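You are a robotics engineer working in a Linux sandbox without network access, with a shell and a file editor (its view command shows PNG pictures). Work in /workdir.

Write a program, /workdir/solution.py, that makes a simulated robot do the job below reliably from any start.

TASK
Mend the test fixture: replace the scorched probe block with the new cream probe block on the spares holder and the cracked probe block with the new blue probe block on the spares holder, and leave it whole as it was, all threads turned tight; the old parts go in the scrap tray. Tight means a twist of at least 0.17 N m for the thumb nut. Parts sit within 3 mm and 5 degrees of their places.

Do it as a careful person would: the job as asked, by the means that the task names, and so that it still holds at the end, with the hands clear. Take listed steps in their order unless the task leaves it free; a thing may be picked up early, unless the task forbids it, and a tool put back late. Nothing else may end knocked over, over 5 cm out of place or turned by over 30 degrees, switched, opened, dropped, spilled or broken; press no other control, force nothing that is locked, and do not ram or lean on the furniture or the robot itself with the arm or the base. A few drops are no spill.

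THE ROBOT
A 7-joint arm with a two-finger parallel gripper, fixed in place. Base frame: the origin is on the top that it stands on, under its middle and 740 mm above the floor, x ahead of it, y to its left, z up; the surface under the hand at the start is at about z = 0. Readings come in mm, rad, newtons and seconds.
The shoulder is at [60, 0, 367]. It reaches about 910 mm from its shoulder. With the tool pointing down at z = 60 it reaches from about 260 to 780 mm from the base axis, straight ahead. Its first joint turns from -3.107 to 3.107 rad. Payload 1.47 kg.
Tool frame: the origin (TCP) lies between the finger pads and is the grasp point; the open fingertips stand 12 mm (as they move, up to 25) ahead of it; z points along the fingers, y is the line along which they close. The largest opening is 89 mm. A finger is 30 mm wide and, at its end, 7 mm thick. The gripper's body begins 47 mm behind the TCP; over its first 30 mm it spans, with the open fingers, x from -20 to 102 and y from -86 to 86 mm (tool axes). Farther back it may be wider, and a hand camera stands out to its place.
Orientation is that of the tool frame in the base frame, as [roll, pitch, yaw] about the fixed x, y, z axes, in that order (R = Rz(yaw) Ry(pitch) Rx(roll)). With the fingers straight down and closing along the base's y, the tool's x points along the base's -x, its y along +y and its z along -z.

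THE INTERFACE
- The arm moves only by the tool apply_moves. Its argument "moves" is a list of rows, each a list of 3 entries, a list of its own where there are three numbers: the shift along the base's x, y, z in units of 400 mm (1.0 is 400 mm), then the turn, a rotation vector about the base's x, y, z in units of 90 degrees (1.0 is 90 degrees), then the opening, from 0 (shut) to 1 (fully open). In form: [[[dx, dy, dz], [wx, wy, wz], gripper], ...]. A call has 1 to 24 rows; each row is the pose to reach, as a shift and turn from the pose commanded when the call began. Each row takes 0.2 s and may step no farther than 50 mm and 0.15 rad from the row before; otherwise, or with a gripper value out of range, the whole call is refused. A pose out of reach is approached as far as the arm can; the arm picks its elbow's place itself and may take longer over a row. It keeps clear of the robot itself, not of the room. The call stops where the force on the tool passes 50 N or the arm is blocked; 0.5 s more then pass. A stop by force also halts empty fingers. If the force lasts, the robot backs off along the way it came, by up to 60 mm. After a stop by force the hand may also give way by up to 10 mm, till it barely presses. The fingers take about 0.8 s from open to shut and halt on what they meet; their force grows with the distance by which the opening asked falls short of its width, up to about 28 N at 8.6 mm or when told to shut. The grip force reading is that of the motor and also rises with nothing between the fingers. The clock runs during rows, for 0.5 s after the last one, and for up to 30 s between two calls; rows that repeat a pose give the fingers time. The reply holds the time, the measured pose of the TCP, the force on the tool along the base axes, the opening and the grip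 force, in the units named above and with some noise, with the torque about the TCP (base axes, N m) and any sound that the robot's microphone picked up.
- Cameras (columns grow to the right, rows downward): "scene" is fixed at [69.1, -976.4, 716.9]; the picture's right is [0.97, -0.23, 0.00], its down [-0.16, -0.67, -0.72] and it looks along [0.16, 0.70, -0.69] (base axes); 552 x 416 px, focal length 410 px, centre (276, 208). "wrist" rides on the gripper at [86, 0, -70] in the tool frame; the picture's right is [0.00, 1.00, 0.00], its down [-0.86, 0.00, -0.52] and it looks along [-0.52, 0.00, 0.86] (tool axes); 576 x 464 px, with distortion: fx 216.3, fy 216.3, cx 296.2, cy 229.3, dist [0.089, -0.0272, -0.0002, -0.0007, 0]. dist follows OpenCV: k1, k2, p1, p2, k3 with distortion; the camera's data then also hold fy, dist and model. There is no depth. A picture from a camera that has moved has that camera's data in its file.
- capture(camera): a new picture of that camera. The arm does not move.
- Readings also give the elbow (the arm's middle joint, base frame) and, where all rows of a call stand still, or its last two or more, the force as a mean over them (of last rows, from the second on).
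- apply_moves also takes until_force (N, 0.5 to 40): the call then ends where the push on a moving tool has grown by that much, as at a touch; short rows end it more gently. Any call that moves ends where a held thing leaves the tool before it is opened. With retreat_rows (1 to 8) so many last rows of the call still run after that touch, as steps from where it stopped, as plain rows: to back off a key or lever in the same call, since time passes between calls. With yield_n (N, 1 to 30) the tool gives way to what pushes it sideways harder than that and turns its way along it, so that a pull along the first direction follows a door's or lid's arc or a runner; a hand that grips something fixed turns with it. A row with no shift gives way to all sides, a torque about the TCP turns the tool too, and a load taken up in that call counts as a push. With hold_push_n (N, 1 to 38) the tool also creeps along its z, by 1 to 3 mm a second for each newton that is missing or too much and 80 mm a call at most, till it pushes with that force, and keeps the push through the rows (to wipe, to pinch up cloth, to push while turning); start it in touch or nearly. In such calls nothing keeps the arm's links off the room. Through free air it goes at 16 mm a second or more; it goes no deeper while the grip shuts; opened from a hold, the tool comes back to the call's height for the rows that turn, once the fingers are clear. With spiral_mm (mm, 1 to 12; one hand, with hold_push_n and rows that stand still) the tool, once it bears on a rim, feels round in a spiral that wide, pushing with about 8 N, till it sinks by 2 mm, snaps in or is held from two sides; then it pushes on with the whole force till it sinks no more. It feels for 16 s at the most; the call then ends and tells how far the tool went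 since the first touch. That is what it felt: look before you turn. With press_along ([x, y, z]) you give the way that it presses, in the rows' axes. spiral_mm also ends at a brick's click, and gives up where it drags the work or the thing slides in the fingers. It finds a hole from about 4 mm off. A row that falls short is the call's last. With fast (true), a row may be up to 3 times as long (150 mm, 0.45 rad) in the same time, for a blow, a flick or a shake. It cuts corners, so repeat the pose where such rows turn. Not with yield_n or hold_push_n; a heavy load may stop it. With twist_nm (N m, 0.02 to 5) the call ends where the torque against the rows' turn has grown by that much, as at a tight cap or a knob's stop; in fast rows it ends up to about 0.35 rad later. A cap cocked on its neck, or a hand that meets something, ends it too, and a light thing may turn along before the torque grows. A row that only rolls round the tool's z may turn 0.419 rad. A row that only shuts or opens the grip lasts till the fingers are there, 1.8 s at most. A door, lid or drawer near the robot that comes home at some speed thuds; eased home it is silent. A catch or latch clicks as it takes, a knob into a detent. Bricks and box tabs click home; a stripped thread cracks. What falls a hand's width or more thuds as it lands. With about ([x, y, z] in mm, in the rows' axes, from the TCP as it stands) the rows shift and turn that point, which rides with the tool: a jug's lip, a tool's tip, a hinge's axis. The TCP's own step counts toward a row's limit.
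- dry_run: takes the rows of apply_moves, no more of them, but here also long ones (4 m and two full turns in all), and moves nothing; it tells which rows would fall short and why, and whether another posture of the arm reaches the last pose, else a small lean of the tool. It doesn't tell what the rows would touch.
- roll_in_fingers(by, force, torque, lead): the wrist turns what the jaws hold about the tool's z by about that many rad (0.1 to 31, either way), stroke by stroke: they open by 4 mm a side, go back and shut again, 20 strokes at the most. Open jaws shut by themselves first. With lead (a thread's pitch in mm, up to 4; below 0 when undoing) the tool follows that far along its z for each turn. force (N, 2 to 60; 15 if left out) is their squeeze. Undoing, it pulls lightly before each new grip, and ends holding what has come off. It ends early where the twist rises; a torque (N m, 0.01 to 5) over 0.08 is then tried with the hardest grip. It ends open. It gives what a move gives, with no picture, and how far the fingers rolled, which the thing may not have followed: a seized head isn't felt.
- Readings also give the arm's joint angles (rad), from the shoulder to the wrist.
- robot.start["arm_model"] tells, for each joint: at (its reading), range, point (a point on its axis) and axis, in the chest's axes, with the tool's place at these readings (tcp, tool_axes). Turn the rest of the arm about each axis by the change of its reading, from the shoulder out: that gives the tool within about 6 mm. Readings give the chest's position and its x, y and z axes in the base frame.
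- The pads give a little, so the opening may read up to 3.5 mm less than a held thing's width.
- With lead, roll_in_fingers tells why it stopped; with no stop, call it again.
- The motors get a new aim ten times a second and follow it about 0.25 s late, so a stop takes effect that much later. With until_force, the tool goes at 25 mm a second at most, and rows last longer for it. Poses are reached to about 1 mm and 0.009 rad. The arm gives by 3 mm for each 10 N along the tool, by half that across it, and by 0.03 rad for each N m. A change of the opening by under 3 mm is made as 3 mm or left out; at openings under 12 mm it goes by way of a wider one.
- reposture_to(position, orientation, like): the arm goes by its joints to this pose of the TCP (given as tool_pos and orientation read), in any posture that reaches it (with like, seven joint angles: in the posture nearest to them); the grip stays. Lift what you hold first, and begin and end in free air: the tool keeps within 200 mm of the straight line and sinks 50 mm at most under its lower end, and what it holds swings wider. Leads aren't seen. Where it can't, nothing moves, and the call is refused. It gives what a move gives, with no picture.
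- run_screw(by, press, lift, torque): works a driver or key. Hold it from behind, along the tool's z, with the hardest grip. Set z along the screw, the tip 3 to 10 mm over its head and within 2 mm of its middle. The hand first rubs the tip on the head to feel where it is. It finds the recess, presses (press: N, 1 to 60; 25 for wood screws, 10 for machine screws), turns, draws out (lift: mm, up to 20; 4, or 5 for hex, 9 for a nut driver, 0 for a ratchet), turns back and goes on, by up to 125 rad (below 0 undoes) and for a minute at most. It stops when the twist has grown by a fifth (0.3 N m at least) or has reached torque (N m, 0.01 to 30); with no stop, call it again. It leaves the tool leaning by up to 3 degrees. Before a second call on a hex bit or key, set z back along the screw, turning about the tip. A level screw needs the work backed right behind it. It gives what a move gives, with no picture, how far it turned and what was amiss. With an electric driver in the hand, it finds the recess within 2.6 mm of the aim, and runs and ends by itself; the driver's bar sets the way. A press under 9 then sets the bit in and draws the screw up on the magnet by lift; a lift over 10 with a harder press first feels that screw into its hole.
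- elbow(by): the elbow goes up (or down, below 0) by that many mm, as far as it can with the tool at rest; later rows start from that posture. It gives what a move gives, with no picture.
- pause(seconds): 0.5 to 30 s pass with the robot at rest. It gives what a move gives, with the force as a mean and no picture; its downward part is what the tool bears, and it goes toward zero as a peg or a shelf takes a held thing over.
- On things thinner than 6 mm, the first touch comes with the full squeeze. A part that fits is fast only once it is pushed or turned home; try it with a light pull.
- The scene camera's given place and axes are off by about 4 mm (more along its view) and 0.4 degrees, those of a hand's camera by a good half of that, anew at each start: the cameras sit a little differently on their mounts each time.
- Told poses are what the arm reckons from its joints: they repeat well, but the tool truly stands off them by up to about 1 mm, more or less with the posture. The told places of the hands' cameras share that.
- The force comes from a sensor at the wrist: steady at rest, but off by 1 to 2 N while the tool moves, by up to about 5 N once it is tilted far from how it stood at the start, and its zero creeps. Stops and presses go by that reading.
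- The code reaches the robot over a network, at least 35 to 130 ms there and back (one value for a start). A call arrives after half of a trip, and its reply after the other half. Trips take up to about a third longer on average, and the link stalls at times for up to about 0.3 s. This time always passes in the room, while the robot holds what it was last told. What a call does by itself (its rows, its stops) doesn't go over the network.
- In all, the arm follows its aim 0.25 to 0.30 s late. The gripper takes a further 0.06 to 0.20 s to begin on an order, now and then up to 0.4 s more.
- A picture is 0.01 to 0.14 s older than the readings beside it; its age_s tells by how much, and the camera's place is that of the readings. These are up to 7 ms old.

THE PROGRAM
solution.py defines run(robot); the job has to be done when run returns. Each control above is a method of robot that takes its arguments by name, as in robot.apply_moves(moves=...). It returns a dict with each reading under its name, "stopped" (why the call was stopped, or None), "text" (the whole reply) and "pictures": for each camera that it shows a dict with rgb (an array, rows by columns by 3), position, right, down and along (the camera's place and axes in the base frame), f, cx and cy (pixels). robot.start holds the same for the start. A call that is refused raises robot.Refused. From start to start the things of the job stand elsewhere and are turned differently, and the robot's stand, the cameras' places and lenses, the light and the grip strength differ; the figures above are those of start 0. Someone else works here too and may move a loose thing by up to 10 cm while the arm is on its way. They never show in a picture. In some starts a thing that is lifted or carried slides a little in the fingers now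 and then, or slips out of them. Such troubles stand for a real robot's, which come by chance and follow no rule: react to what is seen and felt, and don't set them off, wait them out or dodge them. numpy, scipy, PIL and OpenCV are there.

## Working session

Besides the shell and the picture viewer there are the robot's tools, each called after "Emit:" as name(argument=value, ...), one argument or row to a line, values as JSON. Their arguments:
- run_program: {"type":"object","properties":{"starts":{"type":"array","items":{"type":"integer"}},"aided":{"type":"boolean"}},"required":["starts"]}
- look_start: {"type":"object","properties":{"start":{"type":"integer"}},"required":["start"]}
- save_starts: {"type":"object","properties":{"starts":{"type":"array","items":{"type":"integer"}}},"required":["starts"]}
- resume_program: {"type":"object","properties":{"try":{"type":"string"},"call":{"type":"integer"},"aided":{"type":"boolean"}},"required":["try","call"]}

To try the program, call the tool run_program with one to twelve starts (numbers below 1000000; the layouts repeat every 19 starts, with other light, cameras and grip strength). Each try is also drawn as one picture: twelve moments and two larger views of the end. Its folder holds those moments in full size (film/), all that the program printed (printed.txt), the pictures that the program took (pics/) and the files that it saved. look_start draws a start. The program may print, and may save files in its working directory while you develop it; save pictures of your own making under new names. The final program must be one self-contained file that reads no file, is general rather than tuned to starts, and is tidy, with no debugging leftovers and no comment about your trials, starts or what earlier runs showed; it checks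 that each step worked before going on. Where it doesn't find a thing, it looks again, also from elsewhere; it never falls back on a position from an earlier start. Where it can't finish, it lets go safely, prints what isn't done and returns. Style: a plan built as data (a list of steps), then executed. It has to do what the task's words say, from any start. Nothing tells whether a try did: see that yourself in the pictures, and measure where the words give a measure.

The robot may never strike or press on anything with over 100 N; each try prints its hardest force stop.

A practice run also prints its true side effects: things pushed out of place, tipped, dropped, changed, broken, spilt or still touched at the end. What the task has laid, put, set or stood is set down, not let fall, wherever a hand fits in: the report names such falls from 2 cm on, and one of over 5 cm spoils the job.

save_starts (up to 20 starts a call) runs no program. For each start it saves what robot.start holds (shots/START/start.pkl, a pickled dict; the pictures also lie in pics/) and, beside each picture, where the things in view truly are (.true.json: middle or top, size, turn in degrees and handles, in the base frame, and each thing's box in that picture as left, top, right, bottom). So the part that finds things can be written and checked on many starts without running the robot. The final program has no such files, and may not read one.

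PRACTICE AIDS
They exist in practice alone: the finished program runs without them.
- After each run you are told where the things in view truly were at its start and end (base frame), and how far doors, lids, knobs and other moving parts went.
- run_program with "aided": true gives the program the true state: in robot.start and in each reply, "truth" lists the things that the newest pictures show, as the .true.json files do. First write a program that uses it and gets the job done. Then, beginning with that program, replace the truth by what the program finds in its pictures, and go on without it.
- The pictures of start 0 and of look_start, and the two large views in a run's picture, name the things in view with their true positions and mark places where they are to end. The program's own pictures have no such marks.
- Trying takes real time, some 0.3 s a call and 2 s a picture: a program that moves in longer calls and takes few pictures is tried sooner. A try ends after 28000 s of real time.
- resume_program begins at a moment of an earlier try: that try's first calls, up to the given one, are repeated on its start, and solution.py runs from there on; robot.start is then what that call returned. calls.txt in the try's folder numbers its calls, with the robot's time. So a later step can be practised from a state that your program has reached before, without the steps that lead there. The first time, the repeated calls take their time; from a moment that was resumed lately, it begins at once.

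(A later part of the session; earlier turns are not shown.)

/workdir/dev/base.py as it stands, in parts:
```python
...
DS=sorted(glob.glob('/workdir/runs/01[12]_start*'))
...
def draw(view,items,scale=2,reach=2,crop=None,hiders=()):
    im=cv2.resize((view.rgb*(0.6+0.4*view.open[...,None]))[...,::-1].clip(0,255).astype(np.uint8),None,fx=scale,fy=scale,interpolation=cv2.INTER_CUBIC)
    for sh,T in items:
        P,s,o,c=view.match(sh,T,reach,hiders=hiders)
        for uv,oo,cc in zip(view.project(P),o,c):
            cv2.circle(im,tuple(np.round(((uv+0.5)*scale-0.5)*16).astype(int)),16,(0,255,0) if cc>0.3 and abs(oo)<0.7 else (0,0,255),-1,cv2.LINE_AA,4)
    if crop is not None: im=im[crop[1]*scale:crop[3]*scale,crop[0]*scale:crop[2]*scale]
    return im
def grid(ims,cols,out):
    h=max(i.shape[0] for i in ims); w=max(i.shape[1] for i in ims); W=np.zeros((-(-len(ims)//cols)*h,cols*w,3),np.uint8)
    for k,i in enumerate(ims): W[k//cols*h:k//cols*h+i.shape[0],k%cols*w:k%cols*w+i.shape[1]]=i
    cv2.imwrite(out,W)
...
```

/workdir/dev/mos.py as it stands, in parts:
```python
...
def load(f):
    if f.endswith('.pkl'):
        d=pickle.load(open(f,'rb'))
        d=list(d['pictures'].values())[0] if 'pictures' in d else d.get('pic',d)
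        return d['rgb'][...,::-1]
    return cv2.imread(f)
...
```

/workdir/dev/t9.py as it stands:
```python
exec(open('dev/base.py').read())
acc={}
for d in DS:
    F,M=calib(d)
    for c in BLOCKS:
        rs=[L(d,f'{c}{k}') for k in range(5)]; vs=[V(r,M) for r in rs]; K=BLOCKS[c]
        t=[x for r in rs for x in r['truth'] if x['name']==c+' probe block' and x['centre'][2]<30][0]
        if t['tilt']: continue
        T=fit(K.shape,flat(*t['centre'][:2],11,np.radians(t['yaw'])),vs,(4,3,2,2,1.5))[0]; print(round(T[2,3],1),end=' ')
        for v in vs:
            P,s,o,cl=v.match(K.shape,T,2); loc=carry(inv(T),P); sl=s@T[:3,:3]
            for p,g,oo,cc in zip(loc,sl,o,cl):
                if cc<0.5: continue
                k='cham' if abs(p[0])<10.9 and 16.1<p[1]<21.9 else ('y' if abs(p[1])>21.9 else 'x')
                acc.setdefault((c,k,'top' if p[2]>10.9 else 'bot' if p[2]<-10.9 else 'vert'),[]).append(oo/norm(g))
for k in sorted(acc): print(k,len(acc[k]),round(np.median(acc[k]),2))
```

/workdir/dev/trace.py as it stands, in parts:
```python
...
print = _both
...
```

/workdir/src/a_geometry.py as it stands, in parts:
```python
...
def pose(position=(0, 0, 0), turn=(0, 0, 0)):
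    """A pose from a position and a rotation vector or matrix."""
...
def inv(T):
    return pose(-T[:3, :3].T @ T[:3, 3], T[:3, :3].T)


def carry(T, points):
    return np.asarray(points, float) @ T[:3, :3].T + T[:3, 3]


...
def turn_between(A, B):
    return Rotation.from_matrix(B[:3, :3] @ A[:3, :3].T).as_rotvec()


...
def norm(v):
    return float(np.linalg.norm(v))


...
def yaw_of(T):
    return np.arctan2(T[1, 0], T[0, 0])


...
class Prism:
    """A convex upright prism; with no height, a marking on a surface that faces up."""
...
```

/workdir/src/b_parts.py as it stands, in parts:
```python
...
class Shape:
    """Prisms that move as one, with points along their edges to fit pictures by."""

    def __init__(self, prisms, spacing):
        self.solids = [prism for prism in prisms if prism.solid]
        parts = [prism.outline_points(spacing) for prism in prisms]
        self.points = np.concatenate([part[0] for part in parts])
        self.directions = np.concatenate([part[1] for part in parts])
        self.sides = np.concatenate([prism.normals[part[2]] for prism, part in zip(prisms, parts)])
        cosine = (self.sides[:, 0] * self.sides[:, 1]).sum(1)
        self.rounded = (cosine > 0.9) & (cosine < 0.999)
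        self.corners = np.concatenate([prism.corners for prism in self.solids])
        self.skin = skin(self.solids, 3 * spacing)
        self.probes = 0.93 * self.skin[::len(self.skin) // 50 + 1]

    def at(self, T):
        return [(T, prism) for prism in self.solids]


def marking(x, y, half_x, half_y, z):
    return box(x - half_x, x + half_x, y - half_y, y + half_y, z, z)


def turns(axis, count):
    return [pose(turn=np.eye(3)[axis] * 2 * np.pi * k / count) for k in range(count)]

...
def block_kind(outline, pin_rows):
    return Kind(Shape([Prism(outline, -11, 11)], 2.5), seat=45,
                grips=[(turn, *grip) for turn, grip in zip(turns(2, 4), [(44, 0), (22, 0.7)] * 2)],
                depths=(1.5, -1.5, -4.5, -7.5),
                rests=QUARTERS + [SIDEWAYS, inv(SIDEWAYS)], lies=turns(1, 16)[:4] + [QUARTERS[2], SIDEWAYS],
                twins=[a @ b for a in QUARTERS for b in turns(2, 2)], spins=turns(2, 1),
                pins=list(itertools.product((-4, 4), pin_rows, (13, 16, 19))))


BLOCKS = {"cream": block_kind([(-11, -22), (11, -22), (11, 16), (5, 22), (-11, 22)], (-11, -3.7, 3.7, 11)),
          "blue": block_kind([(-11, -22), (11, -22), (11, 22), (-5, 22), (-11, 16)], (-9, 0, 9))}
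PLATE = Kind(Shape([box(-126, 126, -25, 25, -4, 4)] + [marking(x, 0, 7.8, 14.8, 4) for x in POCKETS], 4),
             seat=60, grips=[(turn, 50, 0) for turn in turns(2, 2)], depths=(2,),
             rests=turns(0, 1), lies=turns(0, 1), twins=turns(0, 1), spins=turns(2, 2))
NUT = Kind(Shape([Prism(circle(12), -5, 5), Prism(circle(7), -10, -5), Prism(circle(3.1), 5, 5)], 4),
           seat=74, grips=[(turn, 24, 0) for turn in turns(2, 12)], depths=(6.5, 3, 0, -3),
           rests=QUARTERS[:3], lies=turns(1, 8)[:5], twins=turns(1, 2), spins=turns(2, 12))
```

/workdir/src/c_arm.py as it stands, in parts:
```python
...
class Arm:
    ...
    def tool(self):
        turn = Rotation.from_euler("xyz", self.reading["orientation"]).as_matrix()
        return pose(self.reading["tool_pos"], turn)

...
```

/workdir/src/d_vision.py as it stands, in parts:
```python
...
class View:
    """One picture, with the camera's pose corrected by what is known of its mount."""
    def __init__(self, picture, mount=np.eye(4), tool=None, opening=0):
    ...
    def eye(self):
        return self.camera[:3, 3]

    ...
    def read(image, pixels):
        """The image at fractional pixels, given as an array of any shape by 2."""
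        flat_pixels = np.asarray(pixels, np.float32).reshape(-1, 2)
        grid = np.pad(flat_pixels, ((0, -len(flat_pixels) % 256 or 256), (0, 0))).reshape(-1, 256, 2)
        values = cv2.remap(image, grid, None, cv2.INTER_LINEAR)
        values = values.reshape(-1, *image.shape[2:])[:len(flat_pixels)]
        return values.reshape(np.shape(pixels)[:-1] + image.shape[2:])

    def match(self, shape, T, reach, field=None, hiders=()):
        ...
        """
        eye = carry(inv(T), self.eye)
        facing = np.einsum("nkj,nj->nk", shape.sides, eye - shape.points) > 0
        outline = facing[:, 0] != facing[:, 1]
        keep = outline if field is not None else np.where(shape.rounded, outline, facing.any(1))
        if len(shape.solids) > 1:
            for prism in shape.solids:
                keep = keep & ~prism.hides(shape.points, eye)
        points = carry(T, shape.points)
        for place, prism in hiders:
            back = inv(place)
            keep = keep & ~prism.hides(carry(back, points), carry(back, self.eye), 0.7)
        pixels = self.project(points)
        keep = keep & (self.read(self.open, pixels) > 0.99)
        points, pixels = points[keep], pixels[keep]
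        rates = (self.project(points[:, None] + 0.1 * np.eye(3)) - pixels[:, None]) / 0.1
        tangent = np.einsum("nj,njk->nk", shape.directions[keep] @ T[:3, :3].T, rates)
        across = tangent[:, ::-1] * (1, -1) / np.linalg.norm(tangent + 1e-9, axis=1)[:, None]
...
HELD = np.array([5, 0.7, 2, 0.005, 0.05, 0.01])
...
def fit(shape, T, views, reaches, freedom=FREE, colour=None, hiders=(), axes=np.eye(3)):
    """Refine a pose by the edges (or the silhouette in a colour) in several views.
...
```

```bash
cd /workdir && cut -c1-230 runs/013_start0/trace.txt; wc -l src/*; du -sh runs/013_start0; df -h . | tail -1
```

```text
[0 p2] find_tray [ 251.7 -616.4   -0. ] yaw 88.7 tilt 0.0 
[0 p2] Done: look over the bench
[1 p2] call elbow {'by': 200} z 348.2 w 88.8 j [-0.977, -0.272, 0.595, 2.211, 0.164, 1.162, 2.677] None {} 
[20 p6] call elbow {'by': 200} z 125.0 w 88.8 j [-1.669, 0.312, 0.546, 2.372, -0.333, 0.525, -2.421] None {} 
[31 p7] calibrate [ 259.4 -349.6] 89.95 [ 1.3 -0.5  3.5] share 0.75 
[31 p7] calibrate [ 259.4 -349.6] -90.04 [ 1.3 -0.5  3.5] share 0.81 
[31 p8] Done: measure the fixture
[50 p13] estimate cream n2 g0 [  83.5 -118.3   10.6] yaw 61.6 tilt 1.5 share 0.80 lead 0.10 
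[50 p13] estimate cream n2 g12 [  83.5 -118.4   10.6] yaw 61.6 tilt 1.5 share 0.79 lead 0.09 
[50 p13] Done: find the new cream block
[80 p19] estimate blue n3 g0 [-394.1   20.1   10.7] yaw -168.1 tilt 0.4 share 0.82 lead 0.16 
[80 p19] estimate blue n3 g12 [-394.1   20.1   10.7] yaw -168.1 tilt 0.4 share 0.82 lead 0.16 
[80 p19] Done: find the new blue block
[80 p19] route stops 0 w 24 grasp [ 0.   0.  18.8] to [-112.    0.   74.] yaw -0.0 tilt 0.0 
[82 p19] call elbow {'by': 200} z 74.4 w 88.8 j [-0.407, 0.077, 0.52, 2.896, -0.124, 0.478, -0.288] None {} 
[89 p20] confirm [-111.8    0.2   73.9] yaw -1.4 tilt 0.0 d [ 0.2 -0.2 -0.1] share 0.92
[93 p20] feel False short [-0.2  0.5  0.2] F [0.0, 0.1, 0.1] M [-0.01, 0.01, 0.0] None 
[158 p20] call roll_in_fingers {'by': -31, 'force': 20, 'torque': 0.6, 'lead': -1.0} z 95.9 w 34.4 j [-2.039, 0.187, 1.035, 2.787, -0.546, 0.304, -3.068] None {'fingers rolled': -16.232} 
[231 p20] call roll_in_fingers {'by': -31, 'force': 20, 'torque': 0.6, 'lead': -1.0} z 98.5 w 34.4 j [-2.073, 0.171, 1.08, 2.791, -0.552, 0.309, -3.072] None {'fingers rolled': -15.708} 
[262 p20] call roll_in_fingers {'by': -31, 'force': 20, 'torque': 0.6, 'lead': -1.0} z 108.3 w 22.1 j [-1.735, 0.026, 0.845, 2.824, -0.115, 0.291, -3.077] it has come off its thread and is still held {'fingers rolled': -6.283} 
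[264 p20] feel False short [ 0.2 -0.1  0.4] F [-0.3, -0.2, 0.0] M [0.02, -0.05, 0.0] None 
[264 p21] refit_held d [ 0.9 -0.   1.3] [-0.   0.8  0. ] share 0.90 at [-112.5   -0.5  114.5] yaw -168.4 tilt 0.9 
[264 p21] Done: unscrew the first thumb nut
[264 p23] route stops 0 w 24 grasp [-1.  -0.5 20.3] to [ -34.5 -139.4   10. ] yaw -30.0 tilt 0.0 
[266 p23] call elbow {'by': 200} z 134.5 w 22.1 j [-2.981, 0.187, 2.026, 2.81, -0.431, 0.44, -2.854] None {} 
[274 p24] refit_held d [-1.3  0.3  0.2] [ 0.   0.3 -0. ] share 0.89 at [ -35.9 -139.8   30. ] yaw -29.8 tilt 0.3 
[279 p24] feel True short [ 0.3 -0.2  5.1] F [-0.1, -0.1, 1.6] M [0.07, -0.04, 0.0] stopped in row 13: the force on the tool changed by as much as was asked; the commanded pose now lies on the row's line, as far along as the tool 
[280 p24] set_opening 32.1 -> 32.5 
[282 p25] confirm [ -34.5 -139.    10. ] yaw -31.0 tilt 0.2 d [-0.   0.1 -0.1] share 0.94
[282 p25] Done: lay the first thumb nut aside
[282 p25] route stops 0 w 24 grasp [ 0.   0.  18.8] to [112.   0.  74.] yaw -0.0 tilt 0.0 
[286 p26] confirm [112.2  -0.   74. ] yaw 1.0 tilt 0.0 d [-0.  -0.2 -0. ] share 0.91
[290 p26] feel False short [-0.2 -0.2 -0.3] F [-0.5, -0.4, 0.0] M [0.06, -0.08, 0.01] None 
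[353 p26] call roll_in_fingers {'by': -31, 'force': 20, 'torque': 0.6, 'lead': -1.0} z 96.5 w 35.6 j [-1.775, 0.604, 0.606, 2.089, -0.586, 0.607, -3.047] None {'fingers rolled': -15.882} 
[424 p26] call roll_in_fingers {'by': -31, 'force': 20, 'torque': 0.6, 'lead': -1.0} z 99.3 w 34.4 j [-1.766, 0.6, 0.606, 2.077, -0.567, 0.635, -3.056] None {'fingers rolled': -15.708} 
[454 p26] call roll_in_fingers {'by': -31, 'force': 20, 'torque': 0.6, 'lead': -1.0} z 105.9 w 22.1 j [-1.81, 0.606, 0.658, 2.073, -0.607, 0.663, -3.025] it has come off its thread and is still held {'fingers rolled': -6.283} 
[456 p26] feel False short [-0.3  0.2  0.2] F [-0.6, 0.0, 0.2] M [-0.02, -0.1, 0.0] None 
[456 p27] refit_held d [1.4 0.2 1.6] [0.  0.5 0. ] share 0.90 at [111.6   0.1 112. ] yaw -169.5 tilt 0.8 
[456 p27] Done: unscrew the second thumb nut
[456 p29] route stops 0 w 24 grasp [-1.  -0.7 20.1] to [ 190.5 -139.2   10. ] yaw -30.0 tilt 0.0 
[457 p29] call elbow {'by': 200} z 131.9 w 22.1 j [-1.848, 0.548, 0.71, 2.079, -0.553, 0.71, -3.061] None {} 
[475 p30] refit_held d [-1.7  0.6  0.4] [ 0.  -0.2 -0. ] share 0.88 at [ 189.2 -139.9   29.9] yaw -29.9 tilt 0.2 
[479 p30] feel True short [ 0.1 -0.5  5. ] F [-0.9, -0.1, 0.1] M [0.0, -0.16, 0.01] stopped in row 13: the force on the tool changed by as much as was asked; the commanded pose now lies on the row's line, as far along as the tool 
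[481 p30] set_opening 32.1 -> 32.5 
[482 p31] confirm [ 191.  -139.3   10. ] yaw -29.2 tilt 0.1 d [-0.1 -0.  -0.1] share 0.92
[482 p31] Done: lay the second thumb nut aside
[482 p33] route stops 0 w 50 grasp [ 0.  -0.  21.1] to [  70.5 -244.3    4. ] yaw 0.0 tilt 0.0 
[487 p34] confirm [ 0.2  0.1 60.6] yaw -0.1 tilt 0.2 d [ 0.1 -0.2  0.6] share 0.90
[491 p34] feel False short [ 0.  -0.3 -0.2] F [-0.7, -0.1, 0.0] M [0.0, -0.12, -0.01] None 
[493 p34] set_opening 40.0 -> 50.1 
[495 p34] feel False short [-0.3  0.4  0.1] F [-0.5, 0.1, -2.2] M [-0.02, -0.08, 0.0] None 
[495 p35] refit_held d [0.1 0.6 0.4] [-0.  -0.   0.1] share 0.79 at [-0.3 -0.7 86.3] yaw -0.2 tilt 0.2 
[495 p35] route stops 0 w 50 grasp [ 0.2  0.6 21.4] to [  70.5 -244.3    4. ] yaw 0.0 tilt 0.0 
[499 p36] refit_held d [-0.1 -0.1 -0.2] [-0.  -0.1  0. ] share 0.78 at [  70.  -244.9   23.9] yaw -0.1 tilt 0.1 
[503 p36] feel True short [ 0.4 -0.1  5.6] F [-0.2, -0.2, -2.3] M [0.02, -0.05, 0.02] stopped in row 12: the force on the tool changed by as much as was asked; the commanded pose now lies on the row's line, as far along as the too
[505 p36] set_opening 60.1 -> 60.5 
[507 p37] confirm [  71.  -244.     4.2] yaw -0.1 tilt 0.3 d [-0.  -0.3 -0.4] share 0.88
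[507 p37] Done: lay the guide plate aside
[514 p38] call elbow {'by': 200} z 125.8 w 88.5 j [-0.508, 0.377, -0.463, 2.258, 0.307, 0.56, 2.506] None {} 
[518 p39] Done: tell the damaged blocks from the sound ones
[518 p40] find_tray [268.6  -0.2  -0. ] yaw 177.8 tilt 0.0 
[518 p40] route stops 0 w 44 grasp [ 0.  -0.  22.2] to [238.7   1.   15. ] yaw -2.2 tilt 0.0 
[522 p41] confirm [-19.1  -0.6  45.2] yaw -1.1 tilt 0.1 d [-0.6 -0.9  0.2] share 0.68
[526 p41] feel False short [ 0.4  0.  -0.2] F [-0.4, -0.1, 0.2] M [0.01, -0.06, 0.0] None 
[528 p41] set_opening 34.0 -> 44.0 
[530 p41] feel False short [ 0.5  0.3 -0.3] F [-0.8, 0.1, -0.6] M [-0.02, -0.12, 0.01] None 
[530 p42] refit_held d [ 1.4  0.3 -1.1] [ 0.   0.4 -0.1] share 0.50 at [-18.   -0.9  71.7] yaw -0.9 tilt 0.4 
[530 p42] route stops 0 w 44 grasp [-1.2  1.  21.4] to [238.7   1.   15. ] yaw -2.2 tilt 0.0 
[534 p43] refit_held d [-2.7 -0.3  1.8] [-0.  -2.9  0.1] share 0.56 at [235.8   1.1  63.3] yaw -2.0 tilt 2.9 
[536 p43] find_tray [270.    0.8  -0. ] yaw 180.0 tilt 0.0 
[538 p44] refit_held d [-1.5 -0.1  1. ] [ 0.  -0.3 -0.1] share 0.56 at [237.5   1.1  53.4] yaw -1.9 tilt 0.4 
[545 p44] feel True short [ 0.8 -1.   3.8] F [-0.7, 0.0, 0.4] M [0.01, -0.11, 0.01] stopped in row 4: the force on the tool changed by as much as was asked; the commanded pose now lies on the row's line, as far along as the tool g
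[546 p44] set_opening 54.0 -> 54.0 
[548 p45] confirm [240.8   1.5  13.7] yaw -1.0 tilt 0.3 d [-0.3 -1.1 -0.1] share 0.72
[548 p45] Done: put the scorched block in the scrap tray
[548 p45] route stops 0 w 44 grasp [ 0.  -0.  22.2] to [-20.   0.  45.] yaw -0.0 tilt 0.0 
[552 p46] confirm [  83.6 -118.2   10.5] yaw 61.2 tilt 1.4 d [ 0.2 -0.1 -0. ] share 0.57
[556 p46] feel False short [ 0.3 -0.5 -0.1] F [-0.4, 0.1, 0.3] M [-0.03, -0.07, 0.01] None 
[558 p46] set_opening 34.0 -> 44.0 
[560 p46] feel False short [ 0.1  0.2 -0.5] F [-0.6, 0.0, -0.5] M [-0.01, -0.1, 0.01] None 
[560 p47] refit_held d [-2.1 -0.5  1.8] [ 0.  -1.1 -0. ] share 0.76 at [  81.7 -119.9   34.3] yaw 61.2 tilt 2.5 
[560 p47] route stops 0 w 44 grasp [ 2.  -0.7 24. ] to [-20.   0.  45.] yaw -0.0 tilt 0.0 
[565 p48] refit_held d [0.5 0.3 0.3] [ 0.   0.1 -0. ] share 0.73 at [-19.5  -0.6  58.1] yaw 0.2 tilt 0.1 
[568 p48] feel True short [-0.2  0.1  1.5] F [-0.6, 0.5, 0.4] M [0.04, -0.09, 0.01] stopped in row 7: the force on the tool changed by as much as was asked; the commanded pose now lies on the row's line, as far along as the tool g
[569 p48] feel True short [0.5 1.5 5.3] F [-0.6, 0.5, 0.0] M [-0.05, -0.1, 0.0] stopped in row 5: the force on the tool changed by as much as was asked; the commanded pose now lies on the row's line, as far along as the tool got 
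[573 p49] refit_held d [-0.6  0.2  0.3] [0.  0.3 0. ] share 0.71 at [-20.8   0.   57.6] yaw 0.2 tilt 0.3 
[576 p49] feel True short [0.2 0.6 0.9] F [-0.4, 1.0, 0.1] M [-0.07, -0.07, 0.0] stopped in row 6: the force on the tool changed by as much as was asked; the commanded pose now lies on the row's line, as far along as the tool got 
[578 p49] feel False short [0.5 2.2 0.4] F [0.7, 3.6, 2.2] M [0.09, -0.01, -0.03] None 
[580 p49] set_opening 54.0 -> 54.0 
[582 p50] confirm [-20.7  -0.1  43.3] yaw -1.2 tilt 0.6 d [-0.7 -1.7  0.9] share 0.84
[582 p50] Trouble (fit the new cream block): the part does not sit in its place
[583 p50] set_opening 64.0 -> 64.1 
[585 p50] route stops 0 w 44 grasp [ 0.  -0.  25.2] to [-20.   0.  45.] yaw -0.0 tilt 0.0 
[587 p51] confirm [-20.1  -0.   44.2] yaw -0.1 tilt 0.7 d [ 0.1 -0.7  0.9] share 0.90
[591 p51] feel False short [-0.1  0.1 -0.5] F [-0.5, 0.1, 0.5] M [-0.03, -0.08, 0.01] None 
[593 p51] set_opening 34.0 -> 44.0 
[595 p51] feel False short [-0.  -0.   0.2] F [-0.5, 0.0, -0.5] M [-0.01, -0.08, 0.01] None 
[595 p52] refit_held d [-1.  -0.5  1.1] [-0.  -0.2  0.1] share 0.53 at [-21.1   0.2  69.4] yaw -0.1 tilt 0.9 
[595 p52] route stops 0 w 44 grasp [ 1.  -0.2 26.1] to [-20.   0.  45.] yaw -0.0 tilt 0.0 
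[597 p53] refit_held d [-0.2  0.2  0.7] [ 0.  -1.1  0. ] share 0.64 at [-20.   -0.2  57.6] yaw -0.1 tilt 1.5 
[601 p53] feel False short [0.2 0.5 0. ] F [-0.9, 1.7, 1.3] M [0.01, -0.13, 0.04] None 
[602 p53] feel False short [0.3 1.2 0.9] F [-0.2, 3.3, 1.7] M [0.05, -0.07, -0.03] None 
[604 p53] set_opening 54.0 -> 54.0 
[606 p54] confirm [-19.9  -0.2  43.3] yaw -0.3 tilt 0.2 d [-0.6 -1.4  0.4] share 0.75
[606 p54] Done: fit the new cream block
[606 p55] find_tray [268.6  -0.1  -0. ] yaw 177.9 tilt 0.0 
[606 p55] route stops 0 w 44 grasp [ 0.  -0.  22.2] to [298.6  -1.2  15. ] yaw -2.1 tilt 0.0 
[608 p56] confirm [20.8  0.4 44.9] yaw -0.2 tilt 0.2 d [ 0.4 -0.8 -0.1] share 0.82
[612 p56] feel False short [-0.3 -0.1  0.2] F [-0.3, 0.2, 0.1] M [-0.04, -0.06, 0.01] None 
[614 p56] set_opening 34.0 -> 44.0 
[616 p56] feel False short [ 0.  -0.2 -0.2] F [-0.3, 0.2, -0.4] M [-0.06, -0.07, 0.01] None 
[616 p57] refit_held d [-2.1  0.2  1.6] [ 0.  -1.9 -0.1] share 0.59 at [18.8  0.4 68.8] yaw -0.2 tilt 2.1 
[616 p57] route stops 0 w 44 grasp [ 1.4 -0.  24.2] to [298.6  -1.2  15. ] yaw -2.1 tilt 0.0 
[620 p58] refit_held d [-0.7  0.1  0. ] [ 0.   3.  -0.2] share 0.80 at [297.6  -1.3  64.5] yaw -1.8 tilt 3.0 
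[622 p58] find_tray [267.5   1.1  -0. ] yaw 179.9 tilt 0.0 
[624 p59] refit_held d [-0.3  0.1  0.7] [-0.   0.5  0. ] share 0.85 at [298.5  -0.9  54.7] yaw -1.8 tilt 0.5 
[631 p59] feel True short [ 0.1 -0.5  2.9] F [-0.3, 0.5, 0.8] M [-0.04, -0.04, 0.01] stopped in row 3: the force on the tool changed by as much as was asked; the commanded pose now lies on the row's line, as far along as the tool 
[632 p59] set_opening 54.0 -> 54.0 
[634 p60] confirm [301.1  -1.7  13.5] yaw -2.5 tilt 0.2 d [-0.6 -2.1  0.6] share 0.84
[634 p60] Done: put the cracked block in the scrap tray
[634 p60] route stops 0 w 44 grasp [ 0.  -0.  22.2] to [20.  0. 45.] yaw -0.0 tilt 0.0 
[634 p60] Trouble (fit the new blue block): there is no clear way
[637 p60] set_opening 64.0 -> 64.1 
[639 p60] route stops 0 w 44 grasp [ 0.  -0.  22.2] to [20.  0. 45.] yaw -0.0 tilt 0.0 
[639 p60] Trouble (fit the new blue block): there is no clear way
[641 p60] set_opening 74.1 -> 73.9 
[643 p60] route stops 0 w 44 grasp [ 0.  -0.  22.2] to [20.  0. 45.] yaw -0.0 tilt 0.0 
[643 p60] Trouble (fit the new blue block): there is no clear way
[645 p60] set_opening 83.9 -> 84.0 
[647 p60] route stops 0 w 44 grasp [ 0.  -0.  22.2] to [20.  0. 45.] yaw -0.0 tilt 0.0 
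[647 p60] Trouble (fit the new blue block): there is no clear way
[650 p60] set_opening 94.0 -> 88.8 
[650 p60] route stops 0 w 44 grasp [ 0.  -0.  22.2] to [20.  0. 45.] yaw -0.0 tilt 0.0 
[650 p60] Trouble (fit the new blue block): there is no clear way
[652 p60] set_opening 98.8 -> 88.8 
[652 p60] route stops 0 w 44 grasp [ 0.  -0.  22.2] to [20.  0. 45.] yaw -0.0 tilt 0.0 
[652 p60] Trouble (fit the new blue block): there is no clear way
[654 p60] set_opening 98.8 -> 88.8 
[654 p60] route stops 0 w 44 grasp [ 0.  -0.  22.2] to [20.  0. 45.] yaw -0.0 tilt 0.0 
[654 p60] Trouble (fit the new blue block): there is no clear way
[656 p60] set_opening 98.8 -> 88.8 
[656 p60] route stops 0 w 22 grasp [-0.  -0.  23.8] to [20.  0. 45.] yaw -0.0 tilt 0.0 
[656 p60] Trouble (fit the new blue block): there is no clear way
[658 p60] set_opening 98.8 -> 88.8 
[662 p61] Not done: fit the new blue block; put the guide plate back; screw the first thumb nut tight; screw the second thumb nut tight; take the hand away
  165 src/a_geometry.py
   94 src/b_parts.py
  186 src/c_arm.py
  205 src/d_vision.py
  116 src/e_finding.py
  219 src/f_bench.py
  195 src/g_handling.py
  259 src/h_job.py
 1439 total
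47M	runs/013_start0
/dev/vda        252G  1.8G   80G   3% /
```

```bash
cd /workdir && cat >> dev/base.py <<'EOF'
def R(run,n):
    d=pickle.load(open(glob.glob(f'/workdir/runs/{run}*/v{n:03d}.pkl')[0],'rb')); p=dict(d['pic'],rgb=cv2.imdecode(d['png'],1))
    v=View(p,d['mount'],*((d['tool'],d['width']) if 'dist' in p else ())); v.__dict__.update({k:d[k] for k in d if k not in('png','pic')}); v.raw=p['rgb']; return v
def kind_of(name,colour): return NUT if colour=='red' else PLATE if colour=='pale' else BLOCKS['blue' if colour=='blue' else 'cream']
EOF
cat > dev/show.py <<'EOF'
# show.py run n1 n2 ... : pictures with the believed parts drawn (z = zoom on held part)
exec(open('/workdir/dev/base.py').read())
ims=[]; ns=[a for a in sys.argv[2:] if a!='z']
for n in ns:
    v=R(sys.argv[1],int(n)); items=[(kind_of(k,c).shape,(v.tool@v.in_hand if k in v.held else T)) for k,(T,h,lost,c) in v.parts.items() if T is not None]
    if 'z' in sys.argv: im=draw(v,[i for i,k in zip(items,[k for k in v.parts if v.parts[k][0] is not None]) if k in v.held or not v.held],4,crop=(236,230,356,345))
    else: im=cv2.resize(draw(v,items,1),None,fx=0.82,fy=0.82,interpolation=cv2.INTER_AREA) if len(ns)>6 else draw(v,items,1)
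    cv2.putText(im,n,(5,20),0,0.6,(255,0,255),2); ims.append(im)
grid(ims,4 if len(ns)>6 or 'z' in sys.argv else 3,'/workdir/pics/a.png')
EOF
python dev/show.py 013 z 42 43 44 47 48 52 57 58
```

```text
(no output)
```

View /workdir/pics/a.png

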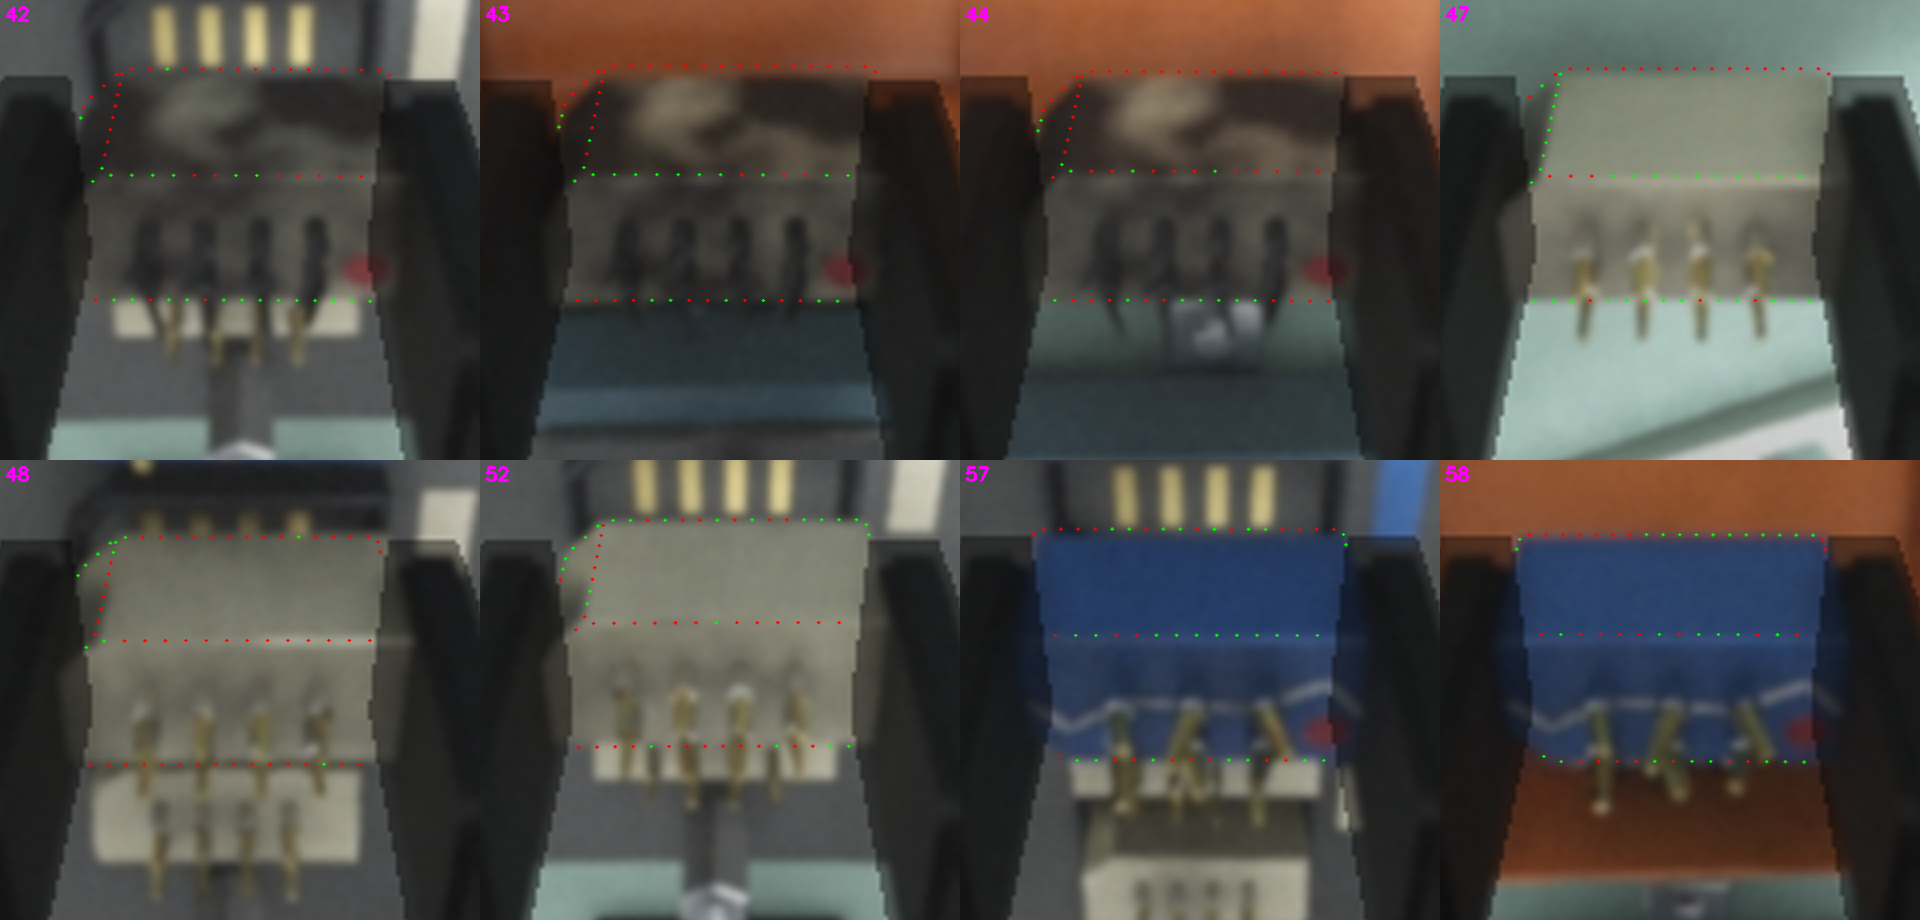

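```bash
cd /workdir && python - <<'EOF'
s=open('src/d_vision.py').read()
s=s.replace('''        points = carry(T, shape.points)
        for place''','''        points = carry(T, shape.seen_points(eye, outline))
        for place''')
open('src/d_vision.py','w').write(s)
s=open('src/b_parts.py').read()
s=s.replace('''    def __init__(self, prisms, spacing):
''','''    def __init__(self, prisms, spacing, radius=0.0):
        self.radius = radius
''')
s=s.replace('''    def at(self, T):
        return [(T, prism) for prism in self.solids]
''','''    def at(self, T):
        return [(T, prism) for prism in self.solids]

    def seen_points(self, eye, outline):
        """The edge points as they appear from the eye, given the radius the edges are rounded to."""
        middle, across = self.sides.sum(1), np.cross(self.directions, eye - self.points)
        bulge = np.where(outline[:, None], across * (across * middle).sum(1)[:, None], middle)
        bulge /= np.linalg.norm(bulge, axis=1)[:, None] + 1e-9
        return self.points + self.radius * (bulge - 2 * middle / (middle ** 2).sum(1)[:, None])
''')
s=s.replace("Shape([Prism(outline, -11, 11)], 2.5)","Shape([Prism(outline, -11, 11)], 2.5, 0.8)")
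open('src/b_parts.py','w').write(s)
s=open('dev/t9.py').read()
s=s.replace("acc={}","acc={}\nfor K in BLOCKS.values(): K.shape.radius=float(sys.argv[1])").replace("k='cham' if abs(p[0])<10.9 and 16.1<p[1]<21.9 else ('y' if abs(p[1])>21.9 else 'x')","k='y' if abs(p[1])>21 else 'x'").replace("10.9","10.2").replace("print(k,len(acc[k]),round(np.median(acc[k]),2))","print(*k,round(np.median(acc[k]),2),end=' | ')")
open('dev/t9.py','w').write(s)
EOF
for r in 0.5 1 1.5; do python dev/t9.py $r; echo; done
cat > dev/t10.py <<'EOF'
exec(open('dev/base.py').read())
for n in (20,21,24,25,27,30,35,36,47,48):
    v=R('013',n); E=inv(v.tool)@v.told; print(n,E[:3,3],1000*turn_between(pose(turn=(0,0,0)),E))
for r in (0,0.5,1,1.5):
  for n,c in ((42,'cream'),(47,'cream'),(57,'blue')):
    v=R('013',n); BLOCKS[c].shape.radius=r; T,q=fit(BLOCKS[c].shape,v.tool@v.in_hand,[v],(3,2,1.5,1.5),HELD,axes=v.tool[:3,:3]); print(r,n,(inv(v.tool)@T-v.in_hand)[:3,3],round(q,2),end='  ')
  print()
EOF
python dev/t10.py;  python dev/show.py 013 z 21 24 27 30
```

```text
10.3 10.6 10.8 11.0 10.1 10.5 10.5 10.2 10.3 10.3 11.1 11.3 10.7 10.7 blue x bot -0.04 | blue x top 0.06 | blue x vert 0.05 | blue y bot 0.0 | blue y top 0.01 | blue y vert 0.21 | cream x bot -0.1 | cream x top 0.05 | cream x vert -0.0 | cream y bot -0.21 | cream y top 0.05 | cream y vert 0.01 | 
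10.5 10.6 11.1 10.9 10.4 10.5 10.7 10.3 10.4 10.5 11.1 11.5 10.9 10.8 blue x bot 0.06 | blue x top 0.17 | blue x vert 0.06 | blue y bot 0.12 | blue y top 0.11 | blue y vert 0.27 | cream x bot 0.02 | cream x top 0.19 | cream x vert -0.02 | cream y bot -0.08 | cream y top 0.16 | cream y vert 0.02 | 
10.4 10.4 11.4 10.9 10.6 10.2 11.0 10.4 10.4 10.6 11.0 11.4 11.0 10.8 blue x top 0.26 | blue x vert 0.19 | blue y top 0.19 | blue y vert 0.34 | cream x top 0.45 | cream x vert 0.09 | cream y top 0.32 | cream y vert 0.07 | 
20 [ 85.07   0.34 -70.79] [-427.63 -426.46 1529.12]
21 [ 86.4    0.15 -70.79] [-425.83 -425.89 1529.48]
24 [ 85.12   0.53 -70.6 ] [-425.62 -426.46 1528.61]
25 [ 85.36   0.5  -70.8 ] [-426.18 -426.04 1528.07]
27 [ 86.36  -0.04 -70.76] [-426.21 -426.76 1528.29]
30 [ 84.87   0.85 -70.56] [-425.35 -427.34 1529.9 ]
35 [ 85.25   0.7  -70.73] [-426.86 -426.74 1528.54]
36 [ 85.14   0.7  -70.93] [-426.16 -427.24 1528.16]
47 [ 84.79  -0.12 -70.93] [-425.79 -425.39 1528.2 ]
48 [ 85.38   0.64 -70.47] [-426.35 -427.49 1529.03]
0 42 [ 1.25  0.16 -0.94] 0.48  0 47 [-2.05 -0.49  1.78] 0.78  0 57 [ 0.66 -0.02 -0.49] 0.5  
0.5 42 [-1.15 -0.02  0.79] 0.52  0.5 47 [-1.46 -0.39  1.11] 0.81  0.5 57 [ 1.22 -0.04 -1.1 ] 0.5  
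1 42 [-0.48  0.08  0.03] 0.53  1 47 [-0.46 -0.21  0.05] 0.82  1 57 [-0.71  0.26  0.16] 0.59  
1.5 42 [ 0.15  0.16 -0.74] 0.53  1.5 47 [ 0.44 -0.02 -0.93] 0.84  1.5 57 [ 0.03  0.27 -0.6 ] 0.58  
```

View /workdir/pics/a.png

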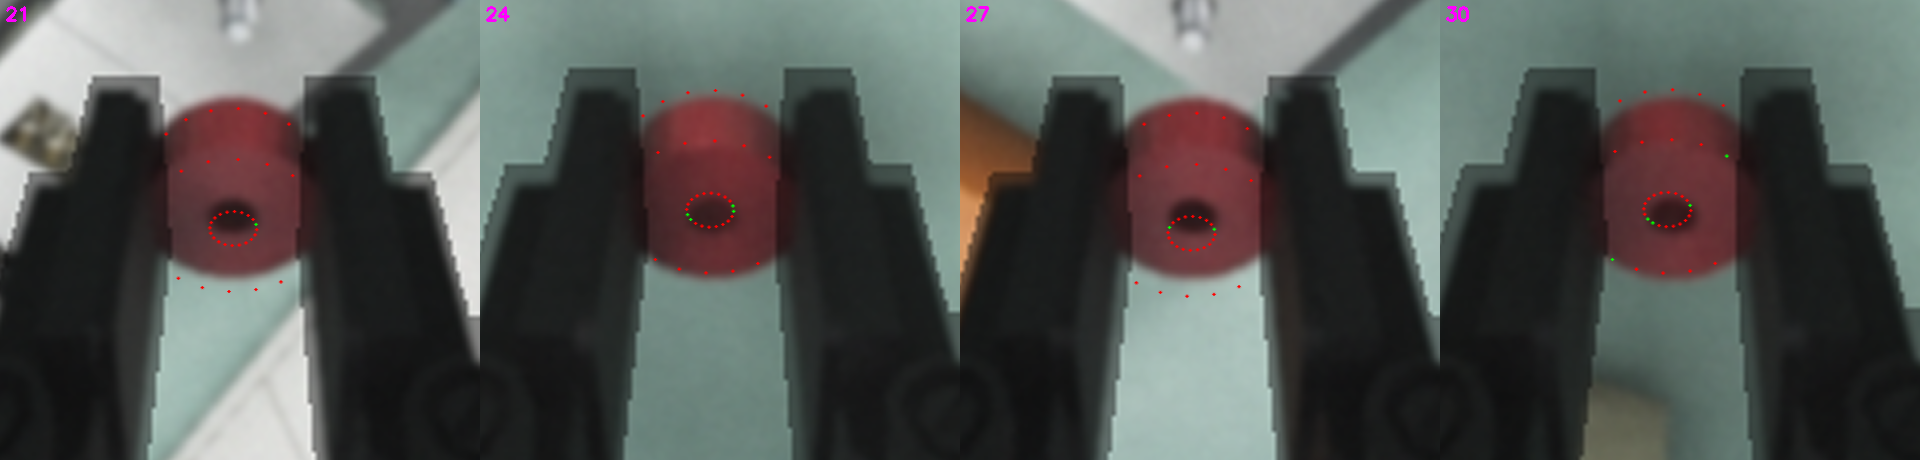

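```bash
cd /workdir && cat > dev/t10.py <<'EOF'
exec(open('dev/base.py').read())
def ana(vs,show=False):
    A=np.vstack([np.c_[t[:3,:3],np.eye(3)] for t,c in vs]); y=np.concatenate([c[:3,3]-t[:3,3] for t,c in vs])
    x=np.linalg.lstsq(A,y,rcond=1e-3)[0]; r=(y-A@x).reshape(-1,3); print(x,'rms',r.std(0))
    if show:
        for (t,c),rr in zip(vs,r): print(t[:3,3],round(np.degrees(yaw_of(t))),(inv(t)@c)[:3,3],rr)
vs=[R('013',n) for n in range(1,61)]; ana([(v.tool,v.told) for v in vs if v.dist.any()][::2],True)
for d in DS:
    rs=[pickle.load(open(f,'rb')) for f in glob.glob(d+'/*.pkl')]; ana([(r['tool'],View(r['pic']).told) for r in rs if 'dist' in r['pic']])
EOF
python dev/t10.py
```

```text
[ 85.67   0.   -70.03  -0.54   0.51   0.65] rms [0.15 0.14 0.15]
[ 445.2 -131.   348.2] 180 [ 85.9    0.55 -70.7 ] [0.3  0.04 0.02]
[ 258.4 -316.4  124.9] -90 [ 85.12   0.61 -70.74] [-0.07  0.03  0.07]
[ 258.1 -385.9  125. ] 90 [ 86.2   -0.41 -70.7 ] [0.13 0.03 0.02]
[ 297.8 -479.5  247.9] 4 [ 84.95  -0.71 -70.22] [-0.06 -0.01  0.02]
[ 104.  -432.1   68.1] 0 [ 85.3   -0.54 -70.5 ] [ 0.17  0.03 -0.18]
[ 298.3 -478.9  247.8] 4 [ 84.95  -0.51 -69.9 ] [-0.15 -0.04 -0.34]
[262.6  72.6  68.4] -60 [ 84.74   0.13 -70.47] [-0.03  0.23 -0.21]
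[267.7  28.7  74.4] 31 [ 85.33  -0.95 -70.69] [-0.01  0.19  0.16]
[ 260.  -238.   134.7] 132 [ 86.4    0.15 -70.79] [0.15 0.15 0.1 ]
[ 120.  -313.7   50.4] -90 [ 85.12   0.53 -70.6 ] [ 0.01  0.03 -0.07]
[ 258.8 -461.9  128.3] -60 [ 84.97   0.16 -70.6 ] [ 0.05  0.02 -0.08]
[ 260.5 -462.2  132.1] 131 [ 86.43  -0.12 -70.65] [-0.05 -0.01 -0.02]
[ 120.6 -540.8   65.7] -90 [ 84.96   0.7  -70.77] [-0.16  0.19  0.1 ]
[ 259.5 -349.4  116.1] -90 [ 85.4    0.57 -70.9 ] [-0.04 -0.24  0.22]
[  15.  -419.7   45.1] -90 [ 85.14   0.7  -70.93] [-0.16  0.01  0.25]
[ 317.5 -387.6  125.8] 147 [ 86.48  -0.18 -70.85] [-0.25 -0.22  0.17]
[ 259.6 -329.1  102.4] -90 [ 85.26   0.48 -70.57] [ 0.06 -0.1  -0.1 ]
[ 260.9 -587.    86.5] -92 [ 85.42   0.37 -70.63] [ 0.18 -0.25 -0.05]
[ 260.3 -588.6   72.6] -92 [ 85.45   0.49 -70.68] [ 0.05 -0.24 -0.01]
[ 141.8 -433.3   58.2] -29 [ 84.79  -0.12 -70.93] [-0.15  0.01  0.27]
[ 259.3 -330.9   82.1] -90 [ 85.05   0.84 -70.85] [-0.3   0.12  0.16]
[ 258.5 -329.   103.6] -91 [ 84.97   0.54 -70.64] [ 0.01  0.19 -0.03]
[ 259.2 -331.    84.4] -90 [ 85.36   0.64 -70.47] [-0.1  -0.21 -0.21]
[ 258.9 -369.7  102.3] -90 [ 85.3    0.32 -70.5 ] [ 0.22 -0.14 -0.18]
[ 257.8 -649.3   88.8] -92 [ 85.06   0.44 -70.68] [ 0.12  0.13 -0.01]
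[ 258.  -653.5   73.1] -92 [ 85.1    0.47 -70.58] [ 0.1   0.07 -0.09]
[ 85.68  -0.01 -73.73   0.95   0.7   -2.8 ] rms [0.17 0.16 0.15]
[ 85.68  -0.01 -83.9    0.4   -0.95 -13.07] rms [0.17 0.13 0.11]
[ 85.74  -0.02 -71.04  -0.74  -0.9   -0.11] rms [0.17 0.13 0.15]
[ 85.65  -0.01 -56.25   0.     0.91  14.5 ] rms [0.21 0.16 0.16]
[ 85.66  -0.   -70.62   0.8   -0.18   0.15] rms [0.18 0.13 0.18]
[ 85.6    0.05 -70.37   0.91  -0.12   0.53] rms [0.11 0.12 0.18]
[ 85.69   0.04 -49.33  -0.6    0.83  21.49] rms [0.11 0.14 0.17]
[ 85.62  -0.04 -56.76   0.67  -0.34  13.94] rms [0.18 0.16 0.2 ]
[ 85.59   0.03 -72.21   0.88   0.4   -1.37] rms [0.16 0.14 0.18]
[ 85.66   0.   -60.48   0.7    0.57  10.29] rms [0.13 0.14 0.12]
```

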